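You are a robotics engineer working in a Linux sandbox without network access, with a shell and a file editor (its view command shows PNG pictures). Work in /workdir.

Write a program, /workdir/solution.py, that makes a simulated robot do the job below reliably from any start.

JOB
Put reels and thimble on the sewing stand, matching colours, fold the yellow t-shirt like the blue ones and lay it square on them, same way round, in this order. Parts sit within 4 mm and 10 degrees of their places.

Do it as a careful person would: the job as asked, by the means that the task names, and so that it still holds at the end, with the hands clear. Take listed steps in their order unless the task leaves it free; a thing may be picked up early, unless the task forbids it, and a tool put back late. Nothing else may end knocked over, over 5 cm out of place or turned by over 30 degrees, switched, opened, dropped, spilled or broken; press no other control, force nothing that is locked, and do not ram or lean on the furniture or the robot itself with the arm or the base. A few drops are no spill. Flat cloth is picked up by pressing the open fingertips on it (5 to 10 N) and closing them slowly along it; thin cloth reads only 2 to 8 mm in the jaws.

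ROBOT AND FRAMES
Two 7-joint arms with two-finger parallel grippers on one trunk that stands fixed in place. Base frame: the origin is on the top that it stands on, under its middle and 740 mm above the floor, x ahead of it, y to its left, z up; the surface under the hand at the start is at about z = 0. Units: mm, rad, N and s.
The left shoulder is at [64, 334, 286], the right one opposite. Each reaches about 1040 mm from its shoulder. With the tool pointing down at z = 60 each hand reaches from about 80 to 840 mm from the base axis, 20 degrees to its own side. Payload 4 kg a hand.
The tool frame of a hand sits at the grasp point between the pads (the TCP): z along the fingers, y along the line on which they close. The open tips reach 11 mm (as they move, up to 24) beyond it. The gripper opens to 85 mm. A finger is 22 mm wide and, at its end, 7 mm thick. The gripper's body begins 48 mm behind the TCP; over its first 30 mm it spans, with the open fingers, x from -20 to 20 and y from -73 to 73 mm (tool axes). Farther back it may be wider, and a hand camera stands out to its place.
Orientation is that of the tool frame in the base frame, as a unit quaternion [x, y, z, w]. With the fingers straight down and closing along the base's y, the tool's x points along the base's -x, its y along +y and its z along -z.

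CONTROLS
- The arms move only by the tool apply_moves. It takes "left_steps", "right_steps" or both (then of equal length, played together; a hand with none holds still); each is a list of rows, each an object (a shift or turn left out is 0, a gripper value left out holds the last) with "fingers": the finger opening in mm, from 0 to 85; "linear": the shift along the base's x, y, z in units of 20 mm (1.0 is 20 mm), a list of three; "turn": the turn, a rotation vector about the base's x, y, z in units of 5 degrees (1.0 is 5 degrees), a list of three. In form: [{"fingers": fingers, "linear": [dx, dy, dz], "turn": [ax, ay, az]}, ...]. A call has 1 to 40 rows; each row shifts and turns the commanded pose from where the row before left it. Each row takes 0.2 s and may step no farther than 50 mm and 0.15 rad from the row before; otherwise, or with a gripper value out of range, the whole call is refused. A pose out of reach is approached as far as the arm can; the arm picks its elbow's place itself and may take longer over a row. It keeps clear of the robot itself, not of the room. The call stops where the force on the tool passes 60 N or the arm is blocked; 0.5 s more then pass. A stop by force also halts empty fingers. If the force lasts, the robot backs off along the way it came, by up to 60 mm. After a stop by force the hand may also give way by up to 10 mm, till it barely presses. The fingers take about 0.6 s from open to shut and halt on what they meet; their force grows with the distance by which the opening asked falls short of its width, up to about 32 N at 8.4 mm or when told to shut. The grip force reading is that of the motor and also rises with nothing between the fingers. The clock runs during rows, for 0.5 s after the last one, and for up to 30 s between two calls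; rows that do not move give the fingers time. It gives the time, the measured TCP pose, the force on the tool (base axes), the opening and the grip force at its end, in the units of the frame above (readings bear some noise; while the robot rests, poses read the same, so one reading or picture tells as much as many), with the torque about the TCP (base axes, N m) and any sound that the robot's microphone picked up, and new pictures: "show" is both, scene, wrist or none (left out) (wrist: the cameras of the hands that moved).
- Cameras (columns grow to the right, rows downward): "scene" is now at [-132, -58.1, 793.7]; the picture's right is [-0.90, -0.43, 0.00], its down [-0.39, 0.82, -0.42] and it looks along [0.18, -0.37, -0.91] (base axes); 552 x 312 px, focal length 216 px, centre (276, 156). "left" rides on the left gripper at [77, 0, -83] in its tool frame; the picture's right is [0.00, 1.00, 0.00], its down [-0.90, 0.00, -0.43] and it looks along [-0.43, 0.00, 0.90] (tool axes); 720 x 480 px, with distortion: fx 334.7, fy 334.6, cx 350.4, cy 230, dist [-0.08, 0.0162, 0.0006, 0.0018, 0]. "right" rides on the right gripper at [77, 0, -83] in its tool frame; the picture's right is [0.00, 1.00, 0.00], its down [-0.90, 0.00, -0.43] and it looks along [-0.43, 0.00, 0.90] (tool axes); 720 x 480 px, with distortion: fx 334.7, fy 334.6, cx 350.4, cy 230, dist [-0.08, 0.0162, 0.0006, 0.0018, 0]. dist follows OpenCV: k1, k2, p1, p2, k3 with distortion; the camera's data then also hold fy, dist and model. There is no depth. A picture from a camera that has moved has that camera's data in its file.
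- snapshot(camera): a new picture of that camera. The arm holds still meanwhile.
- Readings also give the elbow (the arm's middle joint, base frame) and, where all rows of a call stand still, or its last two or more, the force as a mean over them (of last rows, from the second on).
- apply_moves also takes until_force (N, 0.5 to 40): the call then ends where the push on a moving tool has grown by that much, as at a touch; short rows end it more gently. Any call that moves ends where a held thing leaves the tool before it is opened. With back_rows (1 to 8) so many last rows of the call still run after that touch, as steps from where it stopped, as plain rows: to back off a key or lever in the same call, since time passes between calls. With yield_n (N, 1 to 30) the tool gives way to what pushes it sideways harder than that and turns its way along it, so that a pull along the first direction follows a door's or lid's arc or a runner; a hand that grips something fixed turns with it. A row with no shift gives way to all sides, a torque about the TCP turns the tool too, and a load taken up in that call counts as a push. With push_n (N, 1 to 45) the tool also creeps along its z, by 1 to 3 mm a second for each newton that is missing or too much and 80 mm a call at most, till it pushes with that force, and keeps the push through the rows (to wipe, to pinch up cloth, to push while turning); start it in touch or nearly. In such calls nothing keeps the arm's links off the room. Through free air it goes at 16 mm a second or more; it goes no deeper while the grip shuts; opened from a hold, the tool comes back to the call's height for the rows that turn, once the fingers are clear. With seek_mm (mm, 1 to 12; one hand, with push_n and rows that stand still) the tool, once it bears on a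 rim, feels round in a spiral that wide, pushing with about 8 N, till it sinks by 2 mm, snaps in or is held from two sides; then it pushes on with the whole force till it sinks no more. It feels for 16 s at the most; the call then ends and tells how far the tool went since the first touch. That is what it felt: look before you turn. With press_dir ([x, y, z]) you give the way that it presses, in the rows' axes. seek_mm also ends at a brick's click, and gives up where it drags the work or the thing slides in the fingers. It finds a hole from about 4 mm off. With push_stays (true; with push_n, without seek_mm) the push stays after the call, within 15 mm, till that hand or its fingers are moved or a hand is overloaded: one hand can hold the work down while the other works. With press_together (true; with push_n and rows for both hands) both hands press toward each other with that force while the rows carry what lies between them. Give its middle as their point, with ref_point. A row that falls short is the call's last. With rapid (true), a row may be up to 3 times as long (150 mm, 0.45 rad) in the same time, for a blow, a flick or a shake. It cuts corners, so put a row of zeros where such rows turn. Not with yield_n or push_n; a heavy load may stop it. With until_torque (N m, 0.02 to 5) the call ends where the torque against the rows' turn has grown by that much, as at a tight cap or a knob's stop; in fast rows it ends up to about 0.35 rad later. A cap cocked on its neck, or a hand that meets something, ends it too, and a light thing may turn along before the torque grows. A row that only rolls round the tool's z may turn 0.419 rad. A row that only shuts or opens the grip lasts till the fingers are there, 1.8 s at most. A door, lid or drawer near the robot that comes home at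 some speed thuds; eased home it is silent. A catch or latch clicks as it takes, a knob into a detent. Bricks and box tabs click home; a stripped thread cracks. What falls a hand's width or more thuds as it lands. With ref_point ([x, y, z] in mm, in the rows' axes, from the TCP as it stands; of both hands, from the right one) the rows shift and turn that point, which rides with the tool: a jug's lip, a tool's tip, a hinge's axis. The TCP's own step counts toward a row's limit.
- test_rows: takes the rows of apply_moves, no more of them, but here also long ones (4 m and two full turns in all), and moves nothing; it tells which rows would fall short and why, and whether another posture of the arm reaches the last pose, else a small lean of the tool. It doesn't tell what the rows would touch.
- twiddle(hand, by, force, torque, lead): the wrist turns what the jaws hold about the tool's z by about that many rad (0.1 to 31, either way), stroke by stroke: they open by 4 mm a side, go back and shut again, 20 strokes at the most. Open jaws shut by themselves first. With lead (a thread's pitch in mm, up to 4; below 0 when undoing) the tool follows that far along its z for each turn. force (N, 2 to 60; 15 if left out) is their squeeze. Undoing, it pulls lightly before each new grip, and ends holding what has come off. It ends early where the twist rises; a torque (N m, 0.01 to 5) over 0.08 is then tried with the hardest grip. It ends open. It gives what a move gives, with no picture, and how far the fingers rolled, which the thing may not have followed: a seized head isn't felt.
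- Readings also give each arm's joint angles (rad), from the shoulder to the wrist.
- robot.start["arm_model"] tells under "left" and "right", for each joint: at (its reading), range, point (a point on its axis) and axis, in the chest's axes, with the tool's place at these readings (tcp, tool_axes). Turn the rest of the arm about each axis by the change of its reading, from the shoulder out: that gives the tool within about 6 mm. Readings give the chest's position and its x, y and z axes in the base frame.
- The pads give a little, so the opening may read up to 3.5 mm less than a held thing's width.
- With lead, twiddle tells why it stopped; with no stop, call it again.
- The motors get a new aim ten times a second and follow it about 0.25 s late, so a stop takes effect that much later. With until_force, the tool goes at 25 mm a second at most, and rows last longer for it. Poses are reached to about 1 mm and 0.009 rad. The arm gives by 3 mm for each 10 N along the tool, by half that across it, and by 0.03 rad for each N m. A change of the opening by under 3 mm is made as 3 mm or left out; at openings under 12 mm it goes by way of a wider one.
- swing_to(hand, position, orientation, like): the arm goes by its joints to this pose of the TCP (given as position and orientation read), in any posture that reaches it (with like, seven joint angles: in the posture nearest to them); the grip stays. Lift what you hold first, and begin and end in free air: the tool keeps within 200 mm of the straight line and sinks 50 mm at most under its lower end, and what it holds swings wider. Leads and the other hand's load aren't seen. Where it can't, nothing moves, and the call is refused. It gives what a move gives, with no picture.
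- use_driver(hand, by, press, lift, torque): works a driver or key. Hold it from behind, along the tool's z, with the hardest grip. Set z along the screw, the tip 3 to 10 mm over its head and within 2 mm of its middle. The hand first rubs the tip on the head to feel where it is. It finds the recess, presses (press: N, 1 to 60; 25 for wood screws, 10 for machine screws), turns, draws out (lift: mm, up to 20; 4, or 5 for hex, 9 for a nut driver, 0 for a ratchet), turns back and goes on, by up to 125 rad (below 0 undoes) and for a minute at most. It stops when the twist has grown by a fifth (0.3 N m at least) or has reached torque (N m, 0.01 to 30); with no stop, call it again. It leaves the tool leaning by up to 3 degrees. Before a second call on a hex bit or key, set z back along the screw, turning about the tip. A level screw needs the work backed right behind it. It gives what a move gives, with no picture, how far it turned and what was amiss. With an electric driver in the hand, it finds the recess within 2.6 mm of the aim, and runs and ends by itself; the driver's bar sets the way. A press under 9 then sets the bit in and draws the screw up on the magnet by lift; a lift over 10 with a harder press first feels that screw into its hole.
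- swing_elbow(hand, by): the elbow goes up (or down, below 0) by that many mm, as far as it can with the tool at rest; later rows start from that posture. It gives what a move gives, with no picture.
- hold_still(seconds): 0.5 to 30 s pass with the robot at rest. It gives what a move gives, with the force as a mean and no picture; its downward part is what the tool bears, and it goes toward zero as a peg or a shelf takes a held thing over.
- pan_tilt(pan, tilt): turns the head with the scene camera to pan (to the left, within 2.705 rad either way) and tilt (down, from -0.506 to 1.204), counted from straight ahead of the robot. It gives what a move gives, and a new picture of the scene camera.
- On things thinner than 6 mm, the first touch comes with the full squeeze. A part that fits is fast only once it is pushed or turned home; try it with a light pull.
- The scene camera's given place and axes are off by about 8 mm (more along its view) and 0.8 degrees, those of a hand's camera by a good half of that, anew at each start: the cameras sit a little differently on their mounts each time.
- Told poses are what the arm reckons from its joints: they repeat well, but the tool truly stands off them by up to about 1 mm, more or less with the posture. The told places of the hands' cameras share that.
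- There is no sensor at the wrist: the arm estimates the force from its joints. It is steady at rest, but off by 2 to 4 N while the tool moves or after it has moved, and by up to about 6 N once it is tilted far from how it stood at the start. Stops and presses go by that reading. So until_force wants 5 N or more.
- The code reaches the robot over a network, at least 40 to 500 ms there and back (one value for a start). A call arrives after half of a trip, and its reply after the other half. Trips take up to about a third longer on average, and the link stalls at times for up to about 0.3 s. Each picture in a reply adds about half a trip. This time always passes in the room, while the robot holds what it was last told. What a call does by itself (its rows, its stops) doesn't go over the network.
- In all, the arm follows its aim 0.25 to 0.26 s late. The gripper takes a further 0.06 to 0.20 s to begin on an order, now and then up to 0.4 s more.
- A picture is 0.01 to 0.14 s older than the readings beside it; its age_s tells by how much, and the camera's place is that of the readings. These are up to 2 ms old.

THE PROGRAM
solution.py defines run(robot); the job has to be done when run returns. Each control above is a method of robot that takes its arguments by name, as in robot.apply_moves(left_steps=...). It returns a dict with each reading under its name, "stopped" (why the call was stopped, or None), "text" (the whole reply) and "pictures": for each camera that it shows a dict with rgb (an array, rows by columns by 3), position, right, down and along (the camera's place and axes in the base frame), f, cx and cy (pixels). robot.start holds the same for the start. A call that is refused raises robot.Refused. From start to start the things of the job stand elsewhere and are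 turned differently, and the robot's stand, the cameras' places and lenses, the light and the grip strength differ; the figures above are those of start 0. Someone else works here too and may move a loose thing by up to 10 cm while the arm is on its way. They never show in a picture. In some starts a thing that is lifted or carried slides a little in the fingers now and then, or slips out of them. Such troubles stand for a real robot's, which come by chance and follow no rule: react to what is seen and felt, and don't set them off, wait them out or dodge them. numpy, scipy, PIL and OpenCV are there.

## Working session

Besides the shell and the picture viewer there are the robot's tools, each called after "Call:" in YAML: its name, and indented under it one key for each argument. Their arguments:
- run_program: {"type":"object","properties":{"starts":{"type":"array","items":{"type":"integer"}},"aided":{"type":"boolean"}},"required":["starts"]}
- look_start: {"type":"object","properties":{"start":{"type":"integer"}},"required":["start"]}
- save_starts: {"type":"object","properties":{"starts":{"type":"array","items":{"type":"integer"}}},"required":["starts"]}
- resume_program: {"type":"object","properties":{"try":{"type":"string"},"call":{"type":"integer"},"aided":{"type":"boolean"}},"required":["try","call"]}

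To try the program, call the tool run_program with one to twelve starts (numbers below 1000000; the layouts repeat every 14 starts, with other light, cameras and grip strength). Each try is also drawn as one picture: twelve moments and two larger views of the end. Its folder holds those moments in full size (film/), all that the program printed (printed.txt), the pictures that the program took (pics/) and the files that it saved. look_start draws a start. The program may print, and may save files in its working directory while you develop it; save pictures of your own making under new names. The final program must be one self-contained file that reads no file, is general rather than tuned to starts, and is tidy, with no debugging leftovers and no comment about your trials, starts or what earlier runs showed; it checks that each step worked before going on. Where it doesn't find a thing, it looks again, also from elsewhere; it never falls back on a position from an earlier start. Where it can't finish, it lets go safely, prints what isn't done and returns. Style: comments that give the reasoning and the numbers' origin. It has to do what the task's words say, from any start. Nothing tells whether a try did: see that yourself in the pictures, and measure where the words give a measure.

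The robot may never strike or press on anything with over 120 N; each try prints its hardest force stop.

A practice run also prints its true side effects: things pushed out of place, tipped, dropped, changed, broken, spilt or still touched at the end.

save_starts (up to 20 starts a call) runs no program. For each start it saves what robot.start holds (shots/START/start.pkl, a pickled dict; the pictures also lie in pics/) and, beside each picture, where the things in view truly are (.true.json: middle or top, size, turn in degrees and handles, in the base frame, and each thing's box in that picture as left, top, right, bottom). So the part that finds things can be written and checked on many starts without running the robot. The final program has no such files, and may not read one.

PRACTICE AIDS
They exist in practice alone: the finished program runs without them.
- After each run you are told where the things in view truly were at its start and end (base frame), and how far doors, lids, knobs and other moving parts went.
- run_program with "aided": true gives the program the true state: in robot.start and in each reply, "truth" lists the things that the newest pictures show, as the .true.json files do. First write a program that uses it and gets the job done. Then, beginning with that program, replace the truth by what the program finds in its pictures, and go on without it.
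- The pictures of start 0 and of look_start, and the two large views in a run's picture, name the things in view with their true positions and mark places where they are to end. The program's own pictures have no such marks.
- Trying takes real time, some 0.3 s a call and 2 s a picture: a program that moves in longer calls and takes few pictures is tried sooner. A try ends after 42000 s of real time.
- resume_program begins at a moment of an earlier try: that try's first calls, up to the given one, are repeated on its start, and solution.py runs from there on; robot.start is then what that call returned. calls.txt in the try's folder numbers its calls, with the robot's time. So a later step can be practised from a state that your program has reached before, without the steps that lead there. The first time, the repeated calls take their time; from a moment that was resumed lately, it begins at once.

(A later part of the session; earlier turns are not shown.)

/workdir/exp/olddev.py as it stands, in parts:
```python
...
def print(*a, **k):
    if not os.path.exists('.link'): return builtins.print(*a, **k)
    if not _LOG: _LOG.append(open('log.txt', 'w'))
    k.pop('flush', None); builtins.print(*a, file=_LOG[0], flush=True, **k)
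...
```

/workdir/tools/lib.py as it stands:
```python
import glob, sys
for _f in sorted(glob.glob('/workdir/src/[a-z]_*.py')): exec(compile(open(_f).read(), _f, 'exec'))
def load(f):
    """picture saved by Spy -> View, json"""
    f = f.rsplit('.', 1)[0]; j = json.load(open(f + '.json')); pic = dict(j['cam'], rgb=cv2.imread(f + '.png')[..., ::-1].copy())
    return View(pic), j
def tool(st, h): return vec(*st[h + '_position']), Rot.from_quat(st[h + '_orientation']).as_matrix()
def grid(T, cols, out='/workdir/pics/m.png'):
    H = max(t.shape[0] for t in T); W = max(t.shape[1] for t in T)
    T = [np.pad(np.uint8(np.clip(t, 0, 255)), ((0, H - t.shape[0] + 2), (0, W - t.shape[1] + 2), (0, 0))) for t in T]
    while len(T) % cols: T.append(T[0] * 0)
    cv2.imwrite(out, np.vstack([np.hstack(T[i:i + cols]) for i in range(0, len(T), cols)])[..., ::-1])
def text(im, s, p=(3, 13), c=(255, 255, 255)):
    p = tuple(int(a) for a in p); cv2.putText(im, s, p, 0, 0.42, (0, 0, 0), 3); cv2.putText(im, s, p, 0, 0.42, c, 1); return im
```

Call:
run_program:
  starts: [14,29,44,17,18,19,174,21,50,37,25,40]
  aided: true

```text
start 14: the program ran to its end; ended at 726 s after 238 calls; force stops 0; side effects: mended tee is still touched; picture: runs/021_start14/film.png
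truly, at the start (base frame, mm): sewing stand middle [76.0, -673.0, 31.0], turned 161.0 degrees; green thread reel middle [327.0, -704.0, 19.0], turned -4.0 degrees; blue thread reel middle [381.0, -575.0, 19.0], turned -59.0 degrees; red thread reel middle [173.0, -440.0, 19.0], turned -121.0 degrees; white thread reel middle [402.0, -435.0, 19.0], turned -100.0 degrees; yellow t-shirt middle [205.0, -246.0, 33.0], its own corners (two of the hem, then the upper outer ends) [[183.0, -308.0, 2.0], [208.0, -286.0, 1.0], [206.0, -171.0, 1.0], [209.0, -329.0, 1.0]], the middle of its top edge [159.0, -279.0, 30.0], 21% lying open; leaflet middle [-140.0, -614.0, 133.0], turned 87.0 degrees; folded blue t-shirt middle [307.0, 64.0, 31.0], turned 69.0 degrees; folded blue t-shirt middle [312.0, 68.0, 10.0], turned 66.0 degrees
truly, at the end (base frame, mm): sewing stand middle [76.0, -673.0, 31.0], turned 162.0 degrees; green thread reel middle [38.0, -692.0, 35.0], turned -48.0 degrees; blue thread reel middle [96.0, -711.0, 35.0], turned -103.0 degrees; red thread reel middle [115.0, -653.0, 35.0], turned -120.0 degrees; white thread reel middle [57.0, -635.0, 35.0], turned -165.0 degrees; brass thimble middle [76.0, -673.0, 56.0], turned -21.0 degrees; yellow t-shirt middle [274.0, -298.0, 223.0], its own corners (two of the hem, then the upper outer ends) [[270.0, -509.0, 223.0], [304.0, -443.0, 197.0], [328.0, -111.0, 266.0], [229.0, -332.0, 41.0]], the middle of its top edge [233.0, -132.0, 195.0], 26% lying open; folded blue t-shirt middle [313.0, 64.0, 31.0], turned 69.0 degrees; folded blue t-shirt middle [315.0, 68.0, 10.0], turned 66.0 degrees
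0 726 4804 [] gr184 sp209 ha246 fi310 untidy gr383 !the fingers shut on nothing gr402 sp444 !stopped in row 15 (left hand): the held  gr458 sp492 ha532 ha582 gr627 sp659 TimeUp

start 29: the program ran to its end; ended at 707 s after 249 calls; force stops 0; side effects: mended tee is still touched; picture: runs/021_start29/film.png
truly, at the start (base frame, mm): sewing stand middle [282.0, -581.0, 31.0], turned -64.0 degrees; green thread reel middle [447.0, -422.0, 19.0], turned 62.0 degrees; blue thread reel middle [315.0, -786.0, 19.0], turned 93.0 degrees; red thread reel middle [443.0, -778.0, 19.0], turned 87.0 degrees; white thread reel middle [356.0, -715.0, 19.0], turned -21.0 degrees; brass thimble middle [479.0, -621.0, 12.0], turned 67.0 degrees; yellow t-shirt middle [345.0, -308.0, 33.0], its own corners (two of the hem, then the upper outer ends) [[338.0, -374.0, 2.0], [358.0, -347.0, 1.0], [330.0, -235.0, 1.0], [368.0, -388.0, 1.0]], the middle of its top edge [308.0, -351.0, 30.0], 21% lying open; folded blue t-shirt middle [317.0, 47.0, 31.0], turned 82.0 degrees; folded blue t-shirt middle [319.0, 61.0, 10.0], turned 80.0 degrees
truly, at the end (base frame, mm): sewing stand middle [282.0, -581.0, 31.0], turned -64.0 degrees; green thread reel middle [322.0, -595.0, 35.0], turned 39.0 degrees; blue thread reel middle [296.0, -540.0, 35.0], turned 71.0 degrees; red thread reel middle [242.0, -567.0, 35.0], turned 87.0 degrees; white thread reel middle [269.0, -621.0, 35.0], turned -22.0 degrees; brass thimble middle [282.0, -580.0, 56.0], turned 67.0 degrees; yellow t-shirt middle [370.0, -388.0, 215.0], its own corners (two of the hem, then the upper outer ends) [[343.0, -391.0, 3.0], [381.0, -370.0, 72.0], [458.0, -363.0, 374.0], [353.0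, -345.0, 80.0]], the middle of its top edge [373.0, -341.0, 334.0], 10% lying open
1 707 4814 [] gr171 sp202 ha243 sp299 sp391 sp444 ha484 sp545 sp606 sp700 TimeUp

start 44: the program ran to its end; ended at 796 s after 246 calls; force stops 0; side effects: mended tee is still touched; picture: runs/021_start44/film.png
truly, at the start (base frame, mm): sewing stand middle [153.0, -624.0, 31.0], turned 89.0 degrees; green thread reel middle [256.0, -412.0, 19.0], turned -67.0 degrees; blue thread reel middle [310.0, -438.0, 19.0], turned -79.0 degrees; red thread reel middle [265.0, -666.0, 19.0], turned 176.0 degrees; white thread reel middle [407.0, -468.0, 19.0], turned -24.0 degrees; brass thimble middle [314.0, -604.0, 12.0], turned 59.0 degrees; yellow t-shirt middle [270.0, -225.0, 33.0], its own corners (two of the hem, then the upper outer ends) [[281.0, -291.0, 2.0], [293.0, -260.0, 1.0], [236.0, -159.0, 1.0], [314.0, -296.0, 1.0]], the middle of its top edge [246.0, -276.0, 30.0], 21% lying open; leaflet middle [-61.0, -624.0, 133.0], turned 98.0 degrees; folded blue t-shirt middle [282.0, 69.0, 31.0], turned 105.0 degrees; folded blue t-shirt middle [279.0, 71.0, 10.0], turned 102.0 degrees
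truly, at the end (base frame, mm): sewing stand middle [153.0, -624.0, 31.0], turned 89.0 degrees; green thread reel middle [123.0, -593.0, 35.0], turned -111.0 degrees; blue thread reel middle [122.0, -653.0, 35.0], turned -156.0 degrees; red thread reel middle [182.0, -655.0, 35.0], turned -179.0 degrees; brass thimble middle [153.0, -624.0, 56.0], turned 37.0 degrees; yellow t-shirt middle [312.0, -256.0, 11.0], its own corners (two of the hem, then the upper outer ends) [[323.0, -97.0, 3.0], [447.0, -343.0, 2.0], [483.0, -376.0, 24.0], [196.0, -72.0, 8.0]], the middle of its top edge [345.0, -234.0, 6.0], 44% lying open; folded blue t-shirt middle [282.0, 69.0, 31.0], turned 105.0 degrees; folded blue t-shirt middle [279.0, 71.0, 10.0], turned 102.0 degrees
2 796 4904 [] gr170 sp200 sp283 ha331 sp398 sp451 ha494 sp572 sp654 ha699 fi768 TimeUp

start 17: the program ran to its end; ended at 740 s after 242 calls; force stops 0; side effects: mended tee is still touched; picture: runs/021_start17/film.png
truly, at the start (base frame, mm): sewing stand middle [186.0, -593.0, 31.0], turned 161.0 degrees; green thread reel middle [411.0, -551.0, 19.0], turned -38.0 degrees; blue thread reel middle [420.0, -492.0, 19.0], turned -7.0 degrees; red thread reel middle [402.0, -640.0, 19.0], turned 117.0 degrees; white thread reel middle [457.0, -701.0, 19.0], turned -160.0 degrees; yellow t-shirt middle [249.0, -243.0, 33.0], its own corners (two of the hem, then the upper outer ends) [[267.0, -307.0, 2.0], [275.0, -275.0, 1.0], [208.0, -181.0, 1.0], [300.0, -309.0, 1.0]], the middle of its top edge [230.0, -296.0, 30.0], 21% lying open; folded blue t-shirt middle [231.0, -18.0, 31.0], turned 84.0 degrees; folded blue t-shirt middle [234.0, -4.0, 10.0], turned 81.0 degrees
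truly, at the end (base frame, mm): sewing stand middle [185.0, -593.0, 31.0], turned 156.0 degrees; red thread reel middle [226.0, -577.0, 35.0], turned 111.0 degrees; yellow t-shirt middle [416.0, -178.0, 40.0], its own corners (two of the hem, then the upper outer ends) [[405.0, -116.0, 2.0], [438.0, -373.0, 3.0], [464.0, -342.0, 1.0], [345.0, 15.0, 140.0]], the middle of its top edge [374.0, -129.0, 2.0], 24% lying open; folded blue t-shirt middle [231.0, -18.0, 31.0], turned 84.0 degrees; folded blue t-shirt middle [234.0, -4.0, 10.0], turned 81.0 degrees
3 740 4823 [] gr225 sp259 ha322 sp384 sp476 ha522 sp585 sp667 sp721 TimeUp

start 18: the program ran to its end; ended at 736 s after 254 calls; force stops 0; side effects: mended tee is still touched; picture: runs/021_start18/film.png
truly, at the start (base frame, mm): sewing stand middle [262.0, -586.0, 31.0], turned 39.0 degrees; green thread reel middle [428.0, -780.0, 19.0], turned -75.0 degrees; blue thread reel middle [462.0, -573.0, 19.0], turned -153.0 degrees; red thread reel middle [416.0, -446.0, 19.0], turned -2.0 degrees; white thread reel middle [402.0, -691.0, 19.0], turned 153.0 degrees; brass thimble middle [469.0, -623.0, 12.0], turned -167.0 degrees; yellow t-shirt middle [242.0, -334.0, 33.0], its own corners (two of the hem, then the upper outer ends) [[264.0, -397.0, 2.0], [270.0, -364.0, 1.0], [197.0, -275.0, 1.0], [297.0, -397.0, 1.0]], the middle of its top edge [227.0, -388.0, 30.0], 21% lying open; leaflet middle [-39.0, -626.0, 133.0], turned 82.0 degrees; folded blue t-shirt middle [256.0, -22.0, 31.0], turned 75.0 degrees; folded blue t-shirt middle [260.0, -13.0, 10.0], turned 73.0 degrees
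truly, at the end (base frame, mm): sewing stand middle [263.0, -586.0, 31.0], turned 39.0 degrees; green thread reel middle [268.0, -544.0, 35.0], turned -91.0 degrees; blue thread reel middle [221.0, -582.0, 35.0], turned -158.0 degrees; red thread reel middle [258.0, -628.0, 35.0], turned -45.0 degrees; white thread reel middle [306.0, -591.0, 35.0], turned 158.0 degrees; brass thimble middle [262.0, -586.0, 56.0], turned 173.0 degrees; yellow t-shirt middle [299.0, -390.0, 23.0], its own corners (two of the hem, then the upper outer ends) [[414.0, -578.0, 11.0], [409.0, -339.0, 17.0], [150.0, -161.0, 67.0], [477.0, -458.0, 8.0]], the middle of its top edge [315.0, -258.0, 2.0], 47% lying open; folded blue t-shirt middle [256.0, -22.0, 31.0], turned 75.0 degrees; folded blue t-shirt middle [260.0, -13.0, 10.0], turned 73.0 degrees; leaflet middle [-39.0, -626.0, 133.0], turned 82.0 degrees
4 736 4801 [] gr213 sp246 sp303 sp374 ha415 sp468 sp538 ha580 sp643 sp702 TimeUp

start 19: the program crashed; ended at 9 s after 4 calls; force stops 0; side effects: none; picture: runs/021_start19/film.png
truly, at the start (base frame, mm): sewing stand middle [53.0, -158.0, 31.0], turned -50.0 degrees; green thread reel middle [209.0, -147.0, 19.0], turned -60.0 degrees; blue thread reel middle [330.0, -48.0, 19.0], turned 27.0 degrees; red thread reel middle [212.0, -241.0, 19.0], turned -175.0 degrees; white thread reel middle [293.0, -303.0, 19.0], turned 9.0 degrees; brass thimble middle [144.0, -7.0, 12.0], turned 124.0 degrees; yellow t-shirt middle [219.0, 161.0, 33.0], its own corners (two of the hem, then the upper outer ends) [[214.0, 95.0, 2.0], [233.0, 122.0, 1.0], [202.0, 234.0, 1.0], [245.0, 82.0, 1.0]], the middle of its top edge [183.0, 117.0, 30.0], 21% lying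 open
truly, at the end (base frame, mm): sewing stand middle [53.0, -158.0, 31.0], turned -50.0 degrees; green thread reel middle [209.0, -147.0, 19.0], turned -60.0 degrees; blue thread reel middle [330.0, -48.0, 19.0], turned 27.0 degrees; red thread reel middle [212.0, -241.0, 19.0], turned -175.0 degrees; white thread reel middle [293.0, -303.0, 19.0], turned 9.0 degrees; brass thimble middle [144.0, -7.0, 12.0], turned 124.0 degrees; yellow t-shirt middle [219.0, 161.0, 33.0], its own corners (two of the hem, then the upper outer ends) [[214.0, 95.0, 2.0], [233.0, 122.0, 1.0], [202.0, 234.0, 1.0], [245.0, 82.0, 1.0]], the middle of its top edge [183.0, 117.0, 30.0], 21% lying open
Traceback (most recent call last):
  File "solution.py", line 1990, in run
    sw = Sewing(sc, sc.explore()); out = [sw.run()]
                    ~~~~~~~~~~^^
  File "solution.py", line 1044, in explore
    views = self.survey()
  File "solution.py", line 1068, in survey
    reply = self.body.move({h: Key(vec(x, y, 420), leaning(yaw, lean), 85) for h, y in zip(HANDS, ys)},
  File "solution.py", line 410, in move
    reply = self.play(self.rows(ways, step), **options)
  File "solution.py", line 381, in play
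    self.raise_elbow(hand)
    ~~~~~~~~~~~~~~~~^^^^^^
  File "solution.py", line 402, in raise_elbow
    raise Trouble(f"the {hand} elbow went up on the far side of its shoulder")
<run_path>.Trouble: the right elbow went up on the far side of its shoulder

start 174: the program ran to its end; ended at 778 s after 245 calls; force stops 0; side effects: mended tee is still touched; picture: runs/021_start174/film.png
truly, at the start (base frame, mm): sewing stand middle [286.0, -639.0, 31.0], turned -7.0 degrees; green thread reel middle [304.0, -800.0, 19.0], turned 168.0 degrees; blue thread reel middle [405.0, -803.0, 19.0], turned 98.0 degrees; red thread reel middle [408.0, -597.0, 19.0], turned 83.0 degrees; white thread reel middle [456.0, -529.0, 19.0], turned -166.0 degrees; brass thimble middle [423.0, -656.0, 12.0], turned 15.0 degrees; yellow t-shirt middle [310.0, -330.0, 33.0], its own corners (two of the hem, then the upper outer ends) [[323.0, -395.0, 2.0], [333.0, -363.0, 1.0], [273.0, -265.0, 1.0], [356.0, -399.0, 1.0]], the middle of its top edge [287.0, -382.0, 30.0], 21% lying open; leaflet middle [-24.0, -612.0, 133.0], turned 81.0 degrees; folded blue t-shirt middle [247.0, 104.0, 31.0], turned 57.0 degrees; folded blue t-shirt middle [255.0, 106.0, 10.0], turned 55.0 degrees
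truly, at the end (base frame, mm): sewing stand middle [286.0, -639.0, 31.0], turned -8.0 degrees; green thread reel middle [320.0, -613.0, 35.0], turned -146.0 degrees; blue thread reel middle [259.0, -605.0, 35.0], turned 99.0 degrees; red thread reel middle [252.0, -665.0, 35.0], turned 38.0 degrees; white thread reel middle [311.0, -673.0, 35.0], turned 171.0 degrees; brass thimble middle [286.0, -640.0, 56.0], turned -7.0 degrees; yellow t-shirt middle [336.0, -419.0, 35.0], its own corners (two of the hem, then the upper outer ends) [[366.0, -481.0, 4.0], [298.0, -292.0, 2.0], [336.0, -216.0, 11.0], [353.0, -570.0, 121.0]], the middle of its top edge [243.0, -432.0, 2.0], 36% lying open; folded blue t-shirt middle [247.0, 104.0, 31.0], turned 57.0 degrees; folded blue t-shirt middle [255.0, 106.0, 10.0], turned 55.0 degrees; leaflet middle [-24.0, -612.0, 133.0], turned 81.0 degrees
6 778 4813 [] gr157 sp188 ha230 sp299 sp351 ha388 sp451 sp503 ha539 sp607 sp658 ha698 sp760 TimeUp

start 21: the program ran to its end; ended at 643 s after 194 calls; force stops 0; side effects: mended tee is still touched; picture: runs/021_start21/film.png
truly, at the start (base frame, mm): sewing stand middle [204.0, 707.0, 31.0], turned 178.0 degrees; green thread reel middle [201.0, 473.0, 19.0], turned -126.0 degrees; blue thread reel middle [68.0, 632.0, 19.0], turned -85.0 degrees; red thread reel middle [151.0, 578.0, 19.0], turned -63.0 degrees; white thread reel middle [90.0, 708.0, 19.0], turned -43.0 degrees; brass thimble middle [-30.0, 475.0, 12.0], turned 154.0 degrees; yellow t-shirt middle [145.0, 168.0, 33.0], its own corners (two of the hem, then the upper outer ends) [[158.0, 233.0, 2.0], [136.0, 208.0, 1.0], [154.0, 93.0, 1.0], [129.0, 249.0, 1.0]], the middle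 of its top edge [185.0, 207.0, 30.0], 21% lying open; folded blue t-shirt middle [242.0, -75.0, 31.0], turned -76.0 degrees; folded blue t-shirt middle [244.0, -77.0, 10.0], turned -79.0 degrees
truly, at the end (base frame, mm): sewing stand middle [206.0, 708.0, 31.0], turned 178.0 degrees; green thread reel middle [174.0, 678.0, 35.0], turned -104.0 degrees; white thread reel middle [175.0, 739.0, 35.0], turned -65.0 degrees; brass thimble middle [206.0, 708.0, 56.0], turned 62.0 degrees; yellow t-shirt middle [462.0, 84.0, 35.0], its own corners (two of the hem, then the upper outer ends) [[504.0, -91.0, 2.0], [530.0, 10.0, 24.0], [488.0, 272.0, 172.0], [428.0, -54.0, 1.0]], the middle of its top edge [444.0, 152.0, 2.0], 32% lying open; leaflet middle [467.0, 591.0, 133.0], turned -96.0 degrees; folded blue t-shirt middle [242.0, -75.0, 31.0], turned -76.0 degrees; folded blue t-shirt middle [244.0, -77.0, 10.0], turned -79.0 degrees
7 642 4820 [] gr194 sp228 ha316 sp398 sp508 ha564 sp632 TimeUp

start 50: the program ran to its end; ended at 774 s after 277 calls; force stops 0; side effects: mended tee is still touched; picture: runs/021_start50/film.png
truly, at the start (base frame, mm): sewing stand middle [43.0, -689.0, 31.0], turned 105.0 degrees; green thread reel middle [279.0, -743.0, 19.0], turned -140.0 degrees; blue thread reel middle [247.0, -568.0, 19.0], turned 169.0 degrees; red thread reel middle [344.0, -604.0, 19.0], turned 172.0 degrees; white thread reel middle [298.0, -667.0, 19.0], turned -40.0 degrees; brass thimble middle [391.0, -542.0, 12.0], turned -123.0 degrees; yellow t-shirt middle [231.0, -303.0, 33.0], its own corners (two of the hem, then the upper outer ends) [[247.0, -367.0, 2.0], [256.0, -335.0, 1.0], [191.0, -240.0, 1.0],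 [280.0, -370.0, 1.0]], the middle of its top edge [211.0, -356.0, 30.0], 21% lying open; folded blue t-shirt middle [221.0, 66.0, 31.0], turned 76.0 degrees
truly, at the end (base frame, mm): sewing stand middle [43.0, -689.0, 31.0], turned 104.0 degrees; green thread reel middle [7.0, -666.0, 35.0], turned -156.0 degrees; blue thread reel middle [23.0, -726.0, 35.0], turned 123.0 degrees; red thread reel middle [81.0, -711.0, 35.0], turned 126.0 degrees; white thread reel middle [65.0, -652.0, 35.0], turned -85.0 degrees; brass thimble middle [44.0, -689.0, 56.0], turned -122.0 degrees; yellow t-shirt middle [203.0, -297.0, 7.0], its own corners (two of the hem, then the upper outer ends) [[319.0, -289.0, 22.0], [156.0, -44.0, 6.0], [365.0, -157.0, 3.0], [130.0, -563.0, 16.0]], the middle of its top edge [295.0, -401.0, 9.0], 53% lying open; folded blue t-shirt middle [221.0, 66.0, 31.0], turned 76.0 degrees; folded blue t-shirt middle [225.0, 75.0, 10.0], turned 73.0 degrees; leaflet middle [-184.0, -598.0, 133.0], turned 88.0 degrees
8 774 4809 [] gr244 sp275 !the right elbow went up on the far side  gr304 sp334 sp385 ha425 sp479 sp552 ha588 sp651 ha734 TimeUp

start 37: the program ran to its end; ended at 839 s after 281 calls; force stops 0; side effects: mended tee is still touched; picture: runs/021_start37/film.png
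truly, at the start (base frame, mm): sewing stand middle [122.0, -562.0, 31.0], turned 94.0 degrees; green thread reel middle [297.0, -531.0, 19.0], turned 175.0 degrees; blue thread reel middle [355.0, -482.0, 19.0], turned 116.0 degrees; red thread reel middle [406.0, -682.0, 19.0], turned 169.0 degrees; white thread reel middle [397.0, -800.0, 19.0], turned 21.0 degrees; brass thimble middle [485.0, -548.0, 12.0], turned -42.0 degrees; yellow t-shirt middle [354.0, -326.0, 33.0], its own corners (two of the hem, then the upper outer ends) [[364.0, -392.0, 2.0], [376.0, -361.0, 1.0], [321.0, -259.0, 1.0], [397.0, -397.0, 1.0]], the middle of its top edge [329.0, -377.0, 31.0], 21% lying open; leaflet middle [-81.0, -668.0, 133.0], turned 90.0 degrees; folded blue t-shirt middle [330.0, -2.0, 31.0], turned 69.0 degrees; folded blue t-shirt middle [336.0, 1.0, 10.0], turned 66.0 degrees
truly, at the end (base frame, mm): sewing stand middle [121.0, -562.0, 31.0], turned 94.0 degrees; green thread reel middle [87.0, -534.0, 35.0], turned 129.0 degrees; blue thread reel middle [92.0, -594.0, 35.0], turned 66.0 degrees; red thread reel middle [153.0, -589.0, 35.0], turned 179.0 degrees; white thread reel middle [148.0, -529.0, 35.0], turned -22.0 degrees; brass thimble middle [120.0, -561.0, 56.0], turned -63.0 degrees; yellow t-shirt middle [243.0, -354.0, 7.0], its own corners (two of the hem, then the upper outer ends) [[175.0, -93.0, 6.0], [363.0, -204.0, 2.0], [409.0, -506.0, 13.0], [147.0, -292.0, 13.0]], the middle of its top edge [235.0, -534.0, 15.0], 54% lying open; folded blue t-shirt middle [330.0, -2.0, 31.0], turned 69.0 degrees; folded blue t-shirt middle [336.0, 1.0, 10.0], turned 66.0 degrees
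9 839 4812 [] gr290 sp314 sp413 sp475 ha518 sp587 ha661 sp735 sp790 sp839 TimeUp

start 25: the program ran to its end; ended at 782 s after 248 calls; force stops 0; side effects: mended tee is still touched; picture: runs/021_start25/film.png
truly, at the start (base frame, mm): sewing stand middle [48.0, -580.0, 31.0], turned 123.0 degrees; green thread reel middle [203.0, -631.0, 19.0], turned 12.0 degrees; blue thread reel middle [342.0, -648.0, 19.0], turned -122.0 degrees; red thread reel middle [292.0, -544.0, 19.0], turned 81.0 degrees; white thread reel middle [325.0, -398.0, 19.0], turned 80.0 degrees; brass thimble middle [268.0, -712.0, 12.0], turned -122.0 degrees; yellow t-shirt middle [142.0, -153.0, 33.0], its own corners (two of the hem, then the upper outer ends) [[130.0, -218.0, 2.0], [151.0, -193.0, 1.0], [133.0, -79.0, 1.0], [158.0, -234.0, 1.0]], the middle of its top edge [102.0, -192.0, 31.0], 20% lying open; leaflet middle [-221.0, -606.0, 133.0], turned 89.0 degrees
truly, at the end (base frame, mm): sewing stand middle [50.0, -580.0, 31.0], turned 121.0 degrees; green thread reel middle [8.0, -568.0, 35.0], turned -35.0 degrees; blue thread reel middle [40.0, -621.0, 35.0], turned -168.0 degrees; red thread reel middle [92.0, -591.0, 35.0], turned 34.0 degrees; white thread reel middle [61.0, -537.0, 35.0], turned 13.0 degrees; brass thimble middle [50.0, -580.0, 56.0], turned -155.0 degrees; yellow t-shirt middle [229.0, -190.0, 34.0], its own corners (two of the hem, then the upper outer ends) [[224.0, 9.0, 155.0], [254.0, -136.0, 2.0], [266.0, -290.0, 1.0], [226.0, -147.0, 1.0]], the middle of its top edge [183.0, -303.0, 4.0], 28% lying open; folded blue t-shirt middle [200.0, 92.0, 31.0], turned 95.0 degrees; folded blue t-shirt middle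 [198.0, 98.0, 10.0], turned 92.0 degrees
10 782 4800 [] gr192 sp221 ha259 sp342 !the right hand did not get where it shou gr372 sp399 sp474 ha518 sp584 sp655 ha704 sp767 TimeUp

start 40: the program ran to its end; ended at 813 s after 273 calls; force stops 0; side effects: mended tee is still touched; picture: runs/021_start40/film.png
truly, at the start (base frame, mm): sewing stand middle [170.0, -626.0, 31.0], turned 168.0 degrees; green thread reel middle [381.0, -561.0, 19.0], turned 84.0 degrees; blue thread reel middle [402.0, -806.0, 19.0], turned 110.0 degrees; red thread reel middle [430.0, -678.0, 19.0], turned 91.0 degrees; white thread reel middle [322.0, -534.0, 19.0], turned -66.0 degrees; brass thimble middle [426.0, -447.0, 12.0], turned -107.0 degrees; yellow t-shirt middle [256.0, -331.0, 33.0], its own corners (two of the hem, then the upper outer ends) [[281.0, -392.0, 2.0], [285.0, -359.0, 1.0], [208.0, -274.0, 1.0], [314.0, -390.0, 1.0]], the middle of its top edge [244.0, -386.0, 31.0], 21% lying open; leaflet middle [-32.0, -609.0, 133.0], turned 87.0 degrees; folded blue t-shirt middle [222.0, 43.0, 31.0], turned 123.0 degrees; folded blue t-shirt middle [219.0, 54.0, 10.0], turned 121.0 degrees
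truly, at the end (base frame, mm): sewing stand middle [170.0, -627.0, 31.0], turned 168.0 degrees; green thread reel middle [134.0, -651.0, 35.0], turned 106.0 degrees; blue thread reel middle [193.0, -662.0, 35.0], turned 23.0 degrees; red thread reel middle [206.0, -603.0, 35.0], turned 47.0 degrees; white thread reel middle [146.0, -591.0, 35.0], turned -90.0 degrees; brass thimble middle [170.0, -627.0, 56.0], turned -151.0 degrees; yellow t-shirt middle [363.0, -366.0, 34.0], its own corners (two of the hem, then the upper outer ends) [[392.0, -515.0, 41.0], [374.0, -519.0, 34.0], [349.0, -355.0, 1.0], [383.0, -202.0, 14.0]], the middle of its top edge [331.0, -286.0, 4.0], 34% lying open; folded blue t-shirt middle [222.0, 43.0, 31.0], turned 123.0 degrees; folded blue t-shirt middle [219.0, 54.0, 10.0], turned 121.0 degrees; leaflet middle [-32.0, -609.0, 133.0], turned 87.0 degrees
11 813 4836 [] gr265 sp298 sp352 ha399 sp465 sp544 sp648 sp706 sp804 TimeUp
```

```bash
cd /workdir && cat /tmp/dryall.txt | cut -c1-420; sed -n 40,60p tools/ortho.py; for s in 14 29 44 17 18 174 21 50 37 25 40; do echo "== $s"; grep -E "HOLDS|HALVED|CHOSEN|NEAT|EDGES|TROUBLE" runs/021_start$s/log.txt | cut -c1-150; done
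```

```text
0:1 | grab 25 S1.5 [ 155.5 -302.5  25.   0.  240.   0.   0. ] | spread 51 C5.0 [-1.6 -1.6] [ 232.6 -290.4    0.7] | halve 72 C1.7 [ 1.6 -1.6] [ 342.3 -302.7    2.3] [303.4 -13.7   1.2] | finish 117  JUMP 0.7 | out 121 
0:2 | grab 25 S1.5 [ 155.5 -302.5  25.   0.  240.   0.   0. ] | spread 51 C10.1 [-1.6 -1.6] [ 384.6 -352.8   -0.2] | halve 77 C16.1 [-1.6 -1.6] [ 329.2 -257.4    1.3] [303.4 -13.7  -1.9] | finish 128  JUMP 1.4 | out 134 
1:0 | grab 25 S2.0 [ 136.5 -291.5  25.   0.  240.   0.   0. ] | spread 49 C5.4 [1.6 1.6] [ 312.4 -286.2   -0.2] | halve 72  ROOM -11 r13@254,-501,87 C3.6 [ 1.6 -1.6] [ 367.8 -381.6    1.3] [329.6 -27.    1.5] | finish 117 | out 121 
1:3 | grab 25 S2.0 [ 136.5 -291.5  25.   0.  240.   0.   0. ] | spread 49 C8.3 [-1.6 -1.6] [ 359.4 -213.6    0.7] | halve 69 C7.6 [ 1.6 -1.6] [ 352.8 -323.7   -0.9] [342.5 132.4   1.5] | finish 113 | out 118 
2:0 | grab 25 S1.6 [ 203.5 -291.5  25.   0.2 240.   0.   0. ] | spread 50 C4.4 [-1.6  1.6] [ 319.4 -301.2   -0.2] | halve 74 C1.5 [ 1.6 -1.6] [ 374.8 -396.6    1.3] [313.6  -5.6   1.8] | finish 116 | out 121 
2:3 | grab 25 S1.6 [ 203.5 -291.5  25.   0.2 240.   0.   0. ] | spread 50 C10.0 [-1.6 -1.6] [ 432.6 -311.8   -0.2] | halve 73 C11.1 [-1.6 -1.6] [ 377.2 -216.4    1.3] [313.6  -5.6  -1.4] | finish 116  ROOM -2 l3@-9,-11,522 | out 120 
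3:1 | grab 31 S3.4 [ 218.5 -366.5  25.   0.5 240.   0.   0. ] | spread 55 C4.7 [-1.6 -1.6] [ 304.4 -316.2   -0.2] | halve 77 C2.3 [ 1.6 -1.6] [ 359.8 -411.6    1.3] [243.  -91.4   1.5] | finish 127 | out 132 
3:3 | grab 31 S3.4 [ 218.5 -366.5  25.   0.5 240.   0.   0. ] | spread 55 C11.5 [-1.6 -1.6] [ 391.  -310.4    0.5] | halve 75 C11.1 [-1.6 -1.6] [ 287.1 -273.1   -1.1] [243.  -91.4   1.5] | finish 150  ROOM -12 l4@-37,30,518  ROOM -12 l4@-37,30,518  ROOM -14 l5@-30,-4,491 | out 155 
4:0 | grab 32 S5.3 [ 256.5 -374.5  68.   0.5 240.   0.   0. ] | spread 55 C4.4 [-1.6 -1.6] [ 327.4 -309.2   -0.2] | halve 76 C1.3 [ 1.6 -1.6] [ 382.8 -404.6    1.3] [258.9 -97.4   1.4] | finish 127 | out 133 
4:2 | grab 32 S5.3 [ 256.5 -374.5  68.   0.5 240.   0.   0. ] | spread 55 C10.6 [-1.6 -1.6] [ 440.6 -324.2    0.2] | halve 76 C9.4 [ 1.6 -1.6] [ 348.2 -264.    -1.3] [258.9 -97.4   1.4] | finish 143 | out 148 
6:0 | grab 26 S1.5 [ 174.5 -306.5  25.   0.  240.   0.   0. ] | spread 49 C6.8 [-1.6  1.6] [ 302.  -310.4   -0.5] | halve 75 C6.3 [ 1.6 -1.6] [ 333.9 -416.     1.1] [219.4  24.9   1. ] | finish 125 | out 131 
6:2 | grab 26 S1.5 [ 174.5 -306.5  25.   0.  240.   0.   0. ] | spread 49 C8.4 [-1.6 -1.6] [ 377.  -250.4    0.5] | halve 77 C10.0 [-1.6 -1.6] [ 273.1 -213.1   -1.1] [219.4  24.9   1. ] | finish 139  ARMS -2 10/11 | out 143 
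7:2 | grab 32 S5.6 [150.5 291.5 68.  0. 240. | spread 56 C2.6 [-1.6  1.6] [ 533.  -259.6   -0.5] | halve 82 C1.1 [ 1.6 -1.6] [ 429.1 -296.9    1.1] [ 256.6 -162.4    1.8] | finish 135 | out 141 
7:3 | grab 32 S5.6 [150.5 291.5 68.  0. 240. | spread 56 C5.1 [1.6 1.6] [529.6 131.8   0.2] | halve 85  JUMP 0.8 C2.2 [ 1.6 -1.6] [474.2  36.4   1.8] [ 256.6 -162.4    1.8] | finish 128 | out 136 
7:1 | grab 32 S5.6 [150.5 291.5 68.  0. 240. | spread 56 C12.8 [1.6 1.6] [392.6  78.6   0.7] | halve 83  JUMP 0.8 C8.4 [-1.6 -1.6] [502.3  66.3  -0.9] [227.4  -5.    1.8] | finish 131 | out 136 
8:0 | grab 25 S2.1 [ 128.5 -306.5  25.   0.  240.   0.   0. ] | spread 49 C9.8 [-1.6 -1.6] [ 214.4 -326.8    0.2] | halve 75 C4.8 [ 1.6 -1.6] [ 269.8 -231.4   -1.3] [267.  142.6  -1.8] | finish 134  JUMP 1.2 | out 141 
8:1 | grab 25 S2.1 [ 128.5 -306.5  25.   0.  240.   0.   0. ] | spread 49 C7.5 [-1.6  1.6] [ 196.  -317.6    0.5] | halve 74 C5.8 [ 1.6 -1.6] [ 227.9 -212.    -1.1] [267.  142.6  -1.8] | finish 136  JUMP 0.9 | out 144 
8:2 | grab 25 S2.1 [ 128.5 -306.5  25.   0.  240.   0.   0. ] | spread 49 C19.6 [-1.6 -1.6] [ 306.4 -198.6    0.7] | halve 77 C10.9 [ 1.6 -1.6] [ 299.8 -308.7   -0.9] [267.  142.6   1.4] | finish 122 | out 128 
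8:3 | grab 25 S2.1 [ 128.5 -306.5  25.   0.  240.   0.   0. ] | spread 49 C17.0 [-1.6  1.6] [ 306.4 -198.6    0.7] | halve 73 C10.9 [ 1.6 -1.6] [ 299.8 -308.7   -0.9] [267.  142.6   1.4] | finish 118 | out 124 
9:0 | grab 30 S2.0 [ 211.5 -359.5  25.   0.2 240.   0.   0. ] | spread 55  ARMS -13 13/3 C5.7 [-1.6 -1.6] [ 267.4 -349.8    0.2] | halve 78 C3.8 [ 1.6 -1.6] [ 322.8 -254.4   -1.3] [379.5  67.8  -1.9] | finish 130 | out 133 
9:1 | grab 30 S2.0 [ 211.5 -359.5  25.   0.2 240.   0.   0. ] | spread 55  ARMS -13 13/3 C5.3 [-1.6 -1.6] [ 267.4 -349.8    0.2] | halve 76 C4.6 [ 1.6 -1.6] [ 322.8 -254.4    1.8] [379.5  67.8   1.2] | finish 124 | out 127 
9:2 | grab 30 S2.0 [ 211.5 -359.5  25.   0.2 240.   0.   0. ] | spread 55  ARMS -13 13/3 C6.6 [-1.6  1.6] [ 404.4 -377.4   -0.7] | halve 77 C18.1 [-1.6 -1.6] [ 397.8 -267.3    0.9] [321.5 -81.3  -1.9] | finish 134 | out 138 
12:0 | grab 25 S2.7 [ 219.5 -336.5  25.   0.5 240.   0.   0. ] | spread 50 C5.7 [-1.6 -1.6] [ 305.4 -301.2   -0.2] | halve 71 C3.0 [ 1.6 -1.6] [ 360.8 -396.6    1.3] [283.6 -18.    2.1] | finish 116 | out 120 
12:2 | grab 25 S2.7 [ 219.5 -336.5  25.   0.5 240.   0.   0. ] | spread 50 C9.8 [-1.6 -1.6] [ 433.6 -311.8   -0.2] | halve 71 C10.7 [-1.6 -1.6] [ 378.2 -216.4    1.3] [283.6 -18.   -1. ] | finish 113  ROOM -4 l3@-13,1,538  ROOM -8 l3@-14,-12,519 | out 117 
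13:0 | grab 28 S2.0 [ 204.5 -351.5  25.   0.2 240.   0.   0. ] | spread 53 C8.3 [-1.6 -1.6] [ 305.4 -331.2   -0.2] | halve 75 C3.4 [ 1.6 -1.6] [ 397.8 -271.     1.3] [356.3  68.9   1.3] | finish 128 | out 131 
13:2 | grab 28 S2.0 [ 204.5 -351.5  25.   0.2 240.   0.   0. ] | spread 53 C7.9 [-1.6 -1.6] [ 407.  -377.6   -0.5] | halve 77 C17.0 [-1.6 -1.6] [ 375.1 -272.     1.1] [314.4 -85.5  -1.8] | finish 134 | out 139 
    for d in ds:
        row = []
        for g in groups(d, tags):
            t = g[-1][3]['truth'].get('yellow t-shirt'); V = [getview(r) for r in g]
            p = Plan(V, np.mean([v.ground(vec(350, 200)) for v in V], 0), 450, 6); m = p.patch(p.kinds == YELLOW); mid = (p.points[m].min(0) + p.points[m].max(0)) / 2 if m.any() else p.points.mean((0, 1))
            p, im = picture(V, mid, vec(*eval(os.environ.get('HALF', '250,270'))), cell, 50 if g[0][2] == 'end' else 4)
            im = im[::-1].copy()
            if t and not os.environ.get('PLAIN'):
                for k, c in zip('0123N', t['own_corners'] + [t['neck']]):
                    u = p.cells(vec(*c)); text(im, k, (u[0] - 4, len(im) - u[1] + 4), (255, 120, 255))
            row.append(text(im, f"{d.split('start')[1]} {g[0][2]} #{g[0][3]['call']}"))
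        rows.append(row)
    if os.environ.get('COLS'): grid(sum(rows, []), int(os.environ['COLS']))
    else:
        n = max(map(len, rows)); grid(sum([r + [r[0] * 0] * (n - len(r)) for r in rows if r], []), n)
== 14
   HALVED 246 0.821 2.6 [ 326.7 -417.7  230.1]
   HOLDS [[-135.0, -41.0], [135.0, -35.0]] 1 1
   CHOSEN 8.7 [-1.6  1.6] [ 343.4 -207.     0.7]
   HALVED 197 -0.013 4.2 [ 388.3 -183.2  308.9]
   CHOSEN 5.3 [ 1.6 -1.6] [ 351.5 -313.7   -0.9] [350.5 132.1   1.2]
   EDGES [-0.2  8.   0.1  4.8] [4.8 3.7 3.7 4.4] [-5.9  3.9] -0.03 0
   NEAT {'edges': 0.4, 'size': 0.16, 'sticking out': 0.46, 'corners': 0.1, 'collar': 2.0}
   TROUBLE the fingers shut on nothing
   TROUBLE stopped in row 15 (left hand): the held thing left the tool; the commanded pose is now the measured one
   HALVED 255 -1.115 6.2 [ 318.5 -167.   313.2]
   HOLDS [[-105.0, -24.0], [105.0, -25.0]] 1 1
   CHOSEN 7.3 [-1.6 -1.6] [ 353.8 -183.3    0.7]
   HOLDS [[-105.0, -33.0], [105.0, -34.0]] -1 1
   CHOSEN 6.0 [-1.6 -1.6] [ 237.4 -317.4    0.5]
== 29
   TROUBLE the blue part is not where it was
   HOLDS [[-105.0, -36.0], [105.0, -33.0]] -1 1
   CHOSEN 3.9 [-1.6 -1.6] [ 306.  -299.5    0. ]
   HOLDS [[-105.0, -31.0], [105.0, -31.0]] -1 1
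   CHOSEN 4.2 [-1.6 -1.6] [ 301.7 -276.7   -0.2]
   HALVED 270 0.917 4.6 [ 324.8 -438.5  225.4]
== 44
   HALVED 243 -0.712 5.1 [ 346.2 -158.8  325.2]
   HOLDS [[-165.0, -68.0], [165.0, -58.0]] 1 1
   CHOSEN 8.1 [-1.6 -1.6] [ 351.3 -235.1    0.7]
   HALVED 244 0.852 2.4 [ 403.6 -382.3  241.2]
   HOLDS [[-145.0, -47.0], [145.0, -32.0]] 1 1
   CHOSEN 8.9 [-1.6 -1.6] [ 369.3 -219.9    0.7]
   HALVED 184 0.118 2.8 [ 415.5 -209.9  304.8]
   HALVED 220 0.731 2.3 [ 394.2 -398.9  247.3]
   HOLDS [[-165.0, -53.0], [165.0, -53.0]] 1 1
   CHOSEN 8.9 [-1.6  1.6] [ 359.  -228.6    0.7]
   HALVED 193 0.108 5.7 [ 404.1 -210.1  303.8]
   CHOSEN 10.5 [-1.6 -1.6] [ 270.3 -217.8   -0.9] [315.4  -7.1   1.8]
== 17
   HOLDS [[-135.0, -51.0], [135.0, -44.0]] -1 1
   CHOSEN 3.3 [-1.6 -1.6] [ 332.7 -302.5   -0.2]
   HOLDS [[-135.0, -50.0], [135.0, -48.0]] -1 1
   CHOSEN 3.1 [-1.6 -1.6] [ 319.2 -340.2    0.2]
== 18
   TROUBLE stopped in row 3 (right hand): the held thing left the tool; the commanded pose is now the measured one
   TROUBLE the thimble part is not where it was
   HOLDS [[-105.0, -25.0], [105.0, -26.0]] -1 1
   CHOSEN 6.4 [-1.6 -1.6] [ 312.3 -312.4   -0.2]
   HOLDS [[-105.0, -31.0], [105.0, -30.0]] -1 1
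   CHOSEN 6.1 [-1.6 -1.6] [ 317.2 -313.6   -0.2]
== 174
   HOLDS [[-135.0, -47.0], [135.0, -46.0]] -1 1
   CHOSEN 6.0 [-1.6 -1.6] [ 310.  -306.5    0. ]
   HOLDS [[-135.0, -45.0], [135.0, -49.0]] -1 1
   CHOSEN 6.1 [-1.6 -1.6] [ 310.5 -306.5    0. ]
   HOLDS [[-135.0, -46.0], [135.0, -49.0]] -1 1
   CHOSEN 6.2 [-1.6 -1.6] [ 311.  -306.5    0. ]
   HOLDS [[-135.0, -42.0], [135.0, -50.0]] -1 1
   CHOSEN 6.1 [-1.6 -1.6] [ 323.3 -287.1   -0.2]
== 21
   HOLDS [[-105.0, -18.0], [105.0, -31.0]] -1 1
   CHOSEN 11.2 [1.6 1.6] [384.3 157.8  -0.2]
   HOLDS [[-105.0, -33.0], [105.0, -33.0]] -1 1
   CHOSEN 11.8 [1.6 1.6] [408.5 103.5   0. ]
== 50
   TROUBLE stopped in row 7 (right hand): the held thing left the tool; the commanded pose is now the measured one
   TROUBLE the right elbow went up on the far side of its shoulder
   HOLDS [[-145.0, -35.0], [145.0, -43.0]] -1 1
   CHOSEN 6.3 [-1.6 -1.6] [ 208.3 -312.     0.5]
   HOLDS [[-165.0, -52.0], [165.0, -63.0]] -1 1
   CHOSEN 6.3 [-1.6 -1.6] [ 224.9 -303.6    0.5]
   HOLDS [[-165.0, -57.0], [165.0, -56.0]] -1 1
   CHOSEN 9.3 [-1.6  1.6] [ 224.  -304.1    0.5]
== 37
   TROUBLE stopped in row 7 (right hand): the held thing left the tool; the commanded pose is now the measured one
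   TROUBLE the thimble part is not where it was
   HOLDS [[-135.0, -42.0], [135.0, -42.0]] -1 1
   CHOSEN 6.3 [-1.6 -1.6] [ 313.4 -331.2   -0.2]
   HALVED 238 0.653 14.3 [ 408.  -382.4  250.9]
   HOLDS [[-135.0, -44.0], [135.0, -39.0]] 1 1
   CHOSEN 6.3 [-1.6 -1.6] [ 390.8 -258.2    0.7]
== 25
   HALVED 263 0.786 16.3 [ 323.3 -414.1  228.4]
   HOLDS [[-105.0, -29.0], [105.0, -32.0]] 1 1
   CHOSEN 29.4 [1.6 1.6] [ 300.3 -219.2    0.5]
   TROUBLE the right hand did not get where it should
   HALVED 217 -0.523 6.9 [ 310.5 -213.9  295.2]
   HOLDS [[-105.0, -29.0], [105.0, -27.0]] 1 1
   CHOSEN 25.8 [-1.6 -1.6] [ 302.5 -218.1    0.5]
   HALVED 227 -0.577 8.2 [ 318.8 -192.6  295.2]
   HOLDS [[-105.0, -28.0], [105.0, -28.0]] 1 1
   CHOSEN 25.6 [-1.6 -1.6] [ 302.5 -218.1    0.5]
== 40
   TROUBLE stopped in row 5 (right hand): the held thing left the tool; the commanded pose is now the measured one
   HOLDS [[-165.0, -56.0], [165.0, -45.0]] -1 1
   CHOSEN 3.7 [-1.6 -1.6] [ 308.6 -329.2   -0.5]
```

```bash
cd /workdir && COLS=6 CELL=2.0 HALF=250,270 python3 tools/ortho.py 021 halve,end 14 29 44 17 18 174 21 50 37 25 40; python3 -c "
import cv2; print(cv2.imread('/workdir/pics/m.png').shape)"
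```

```text
(1360, 1512, 3)
```

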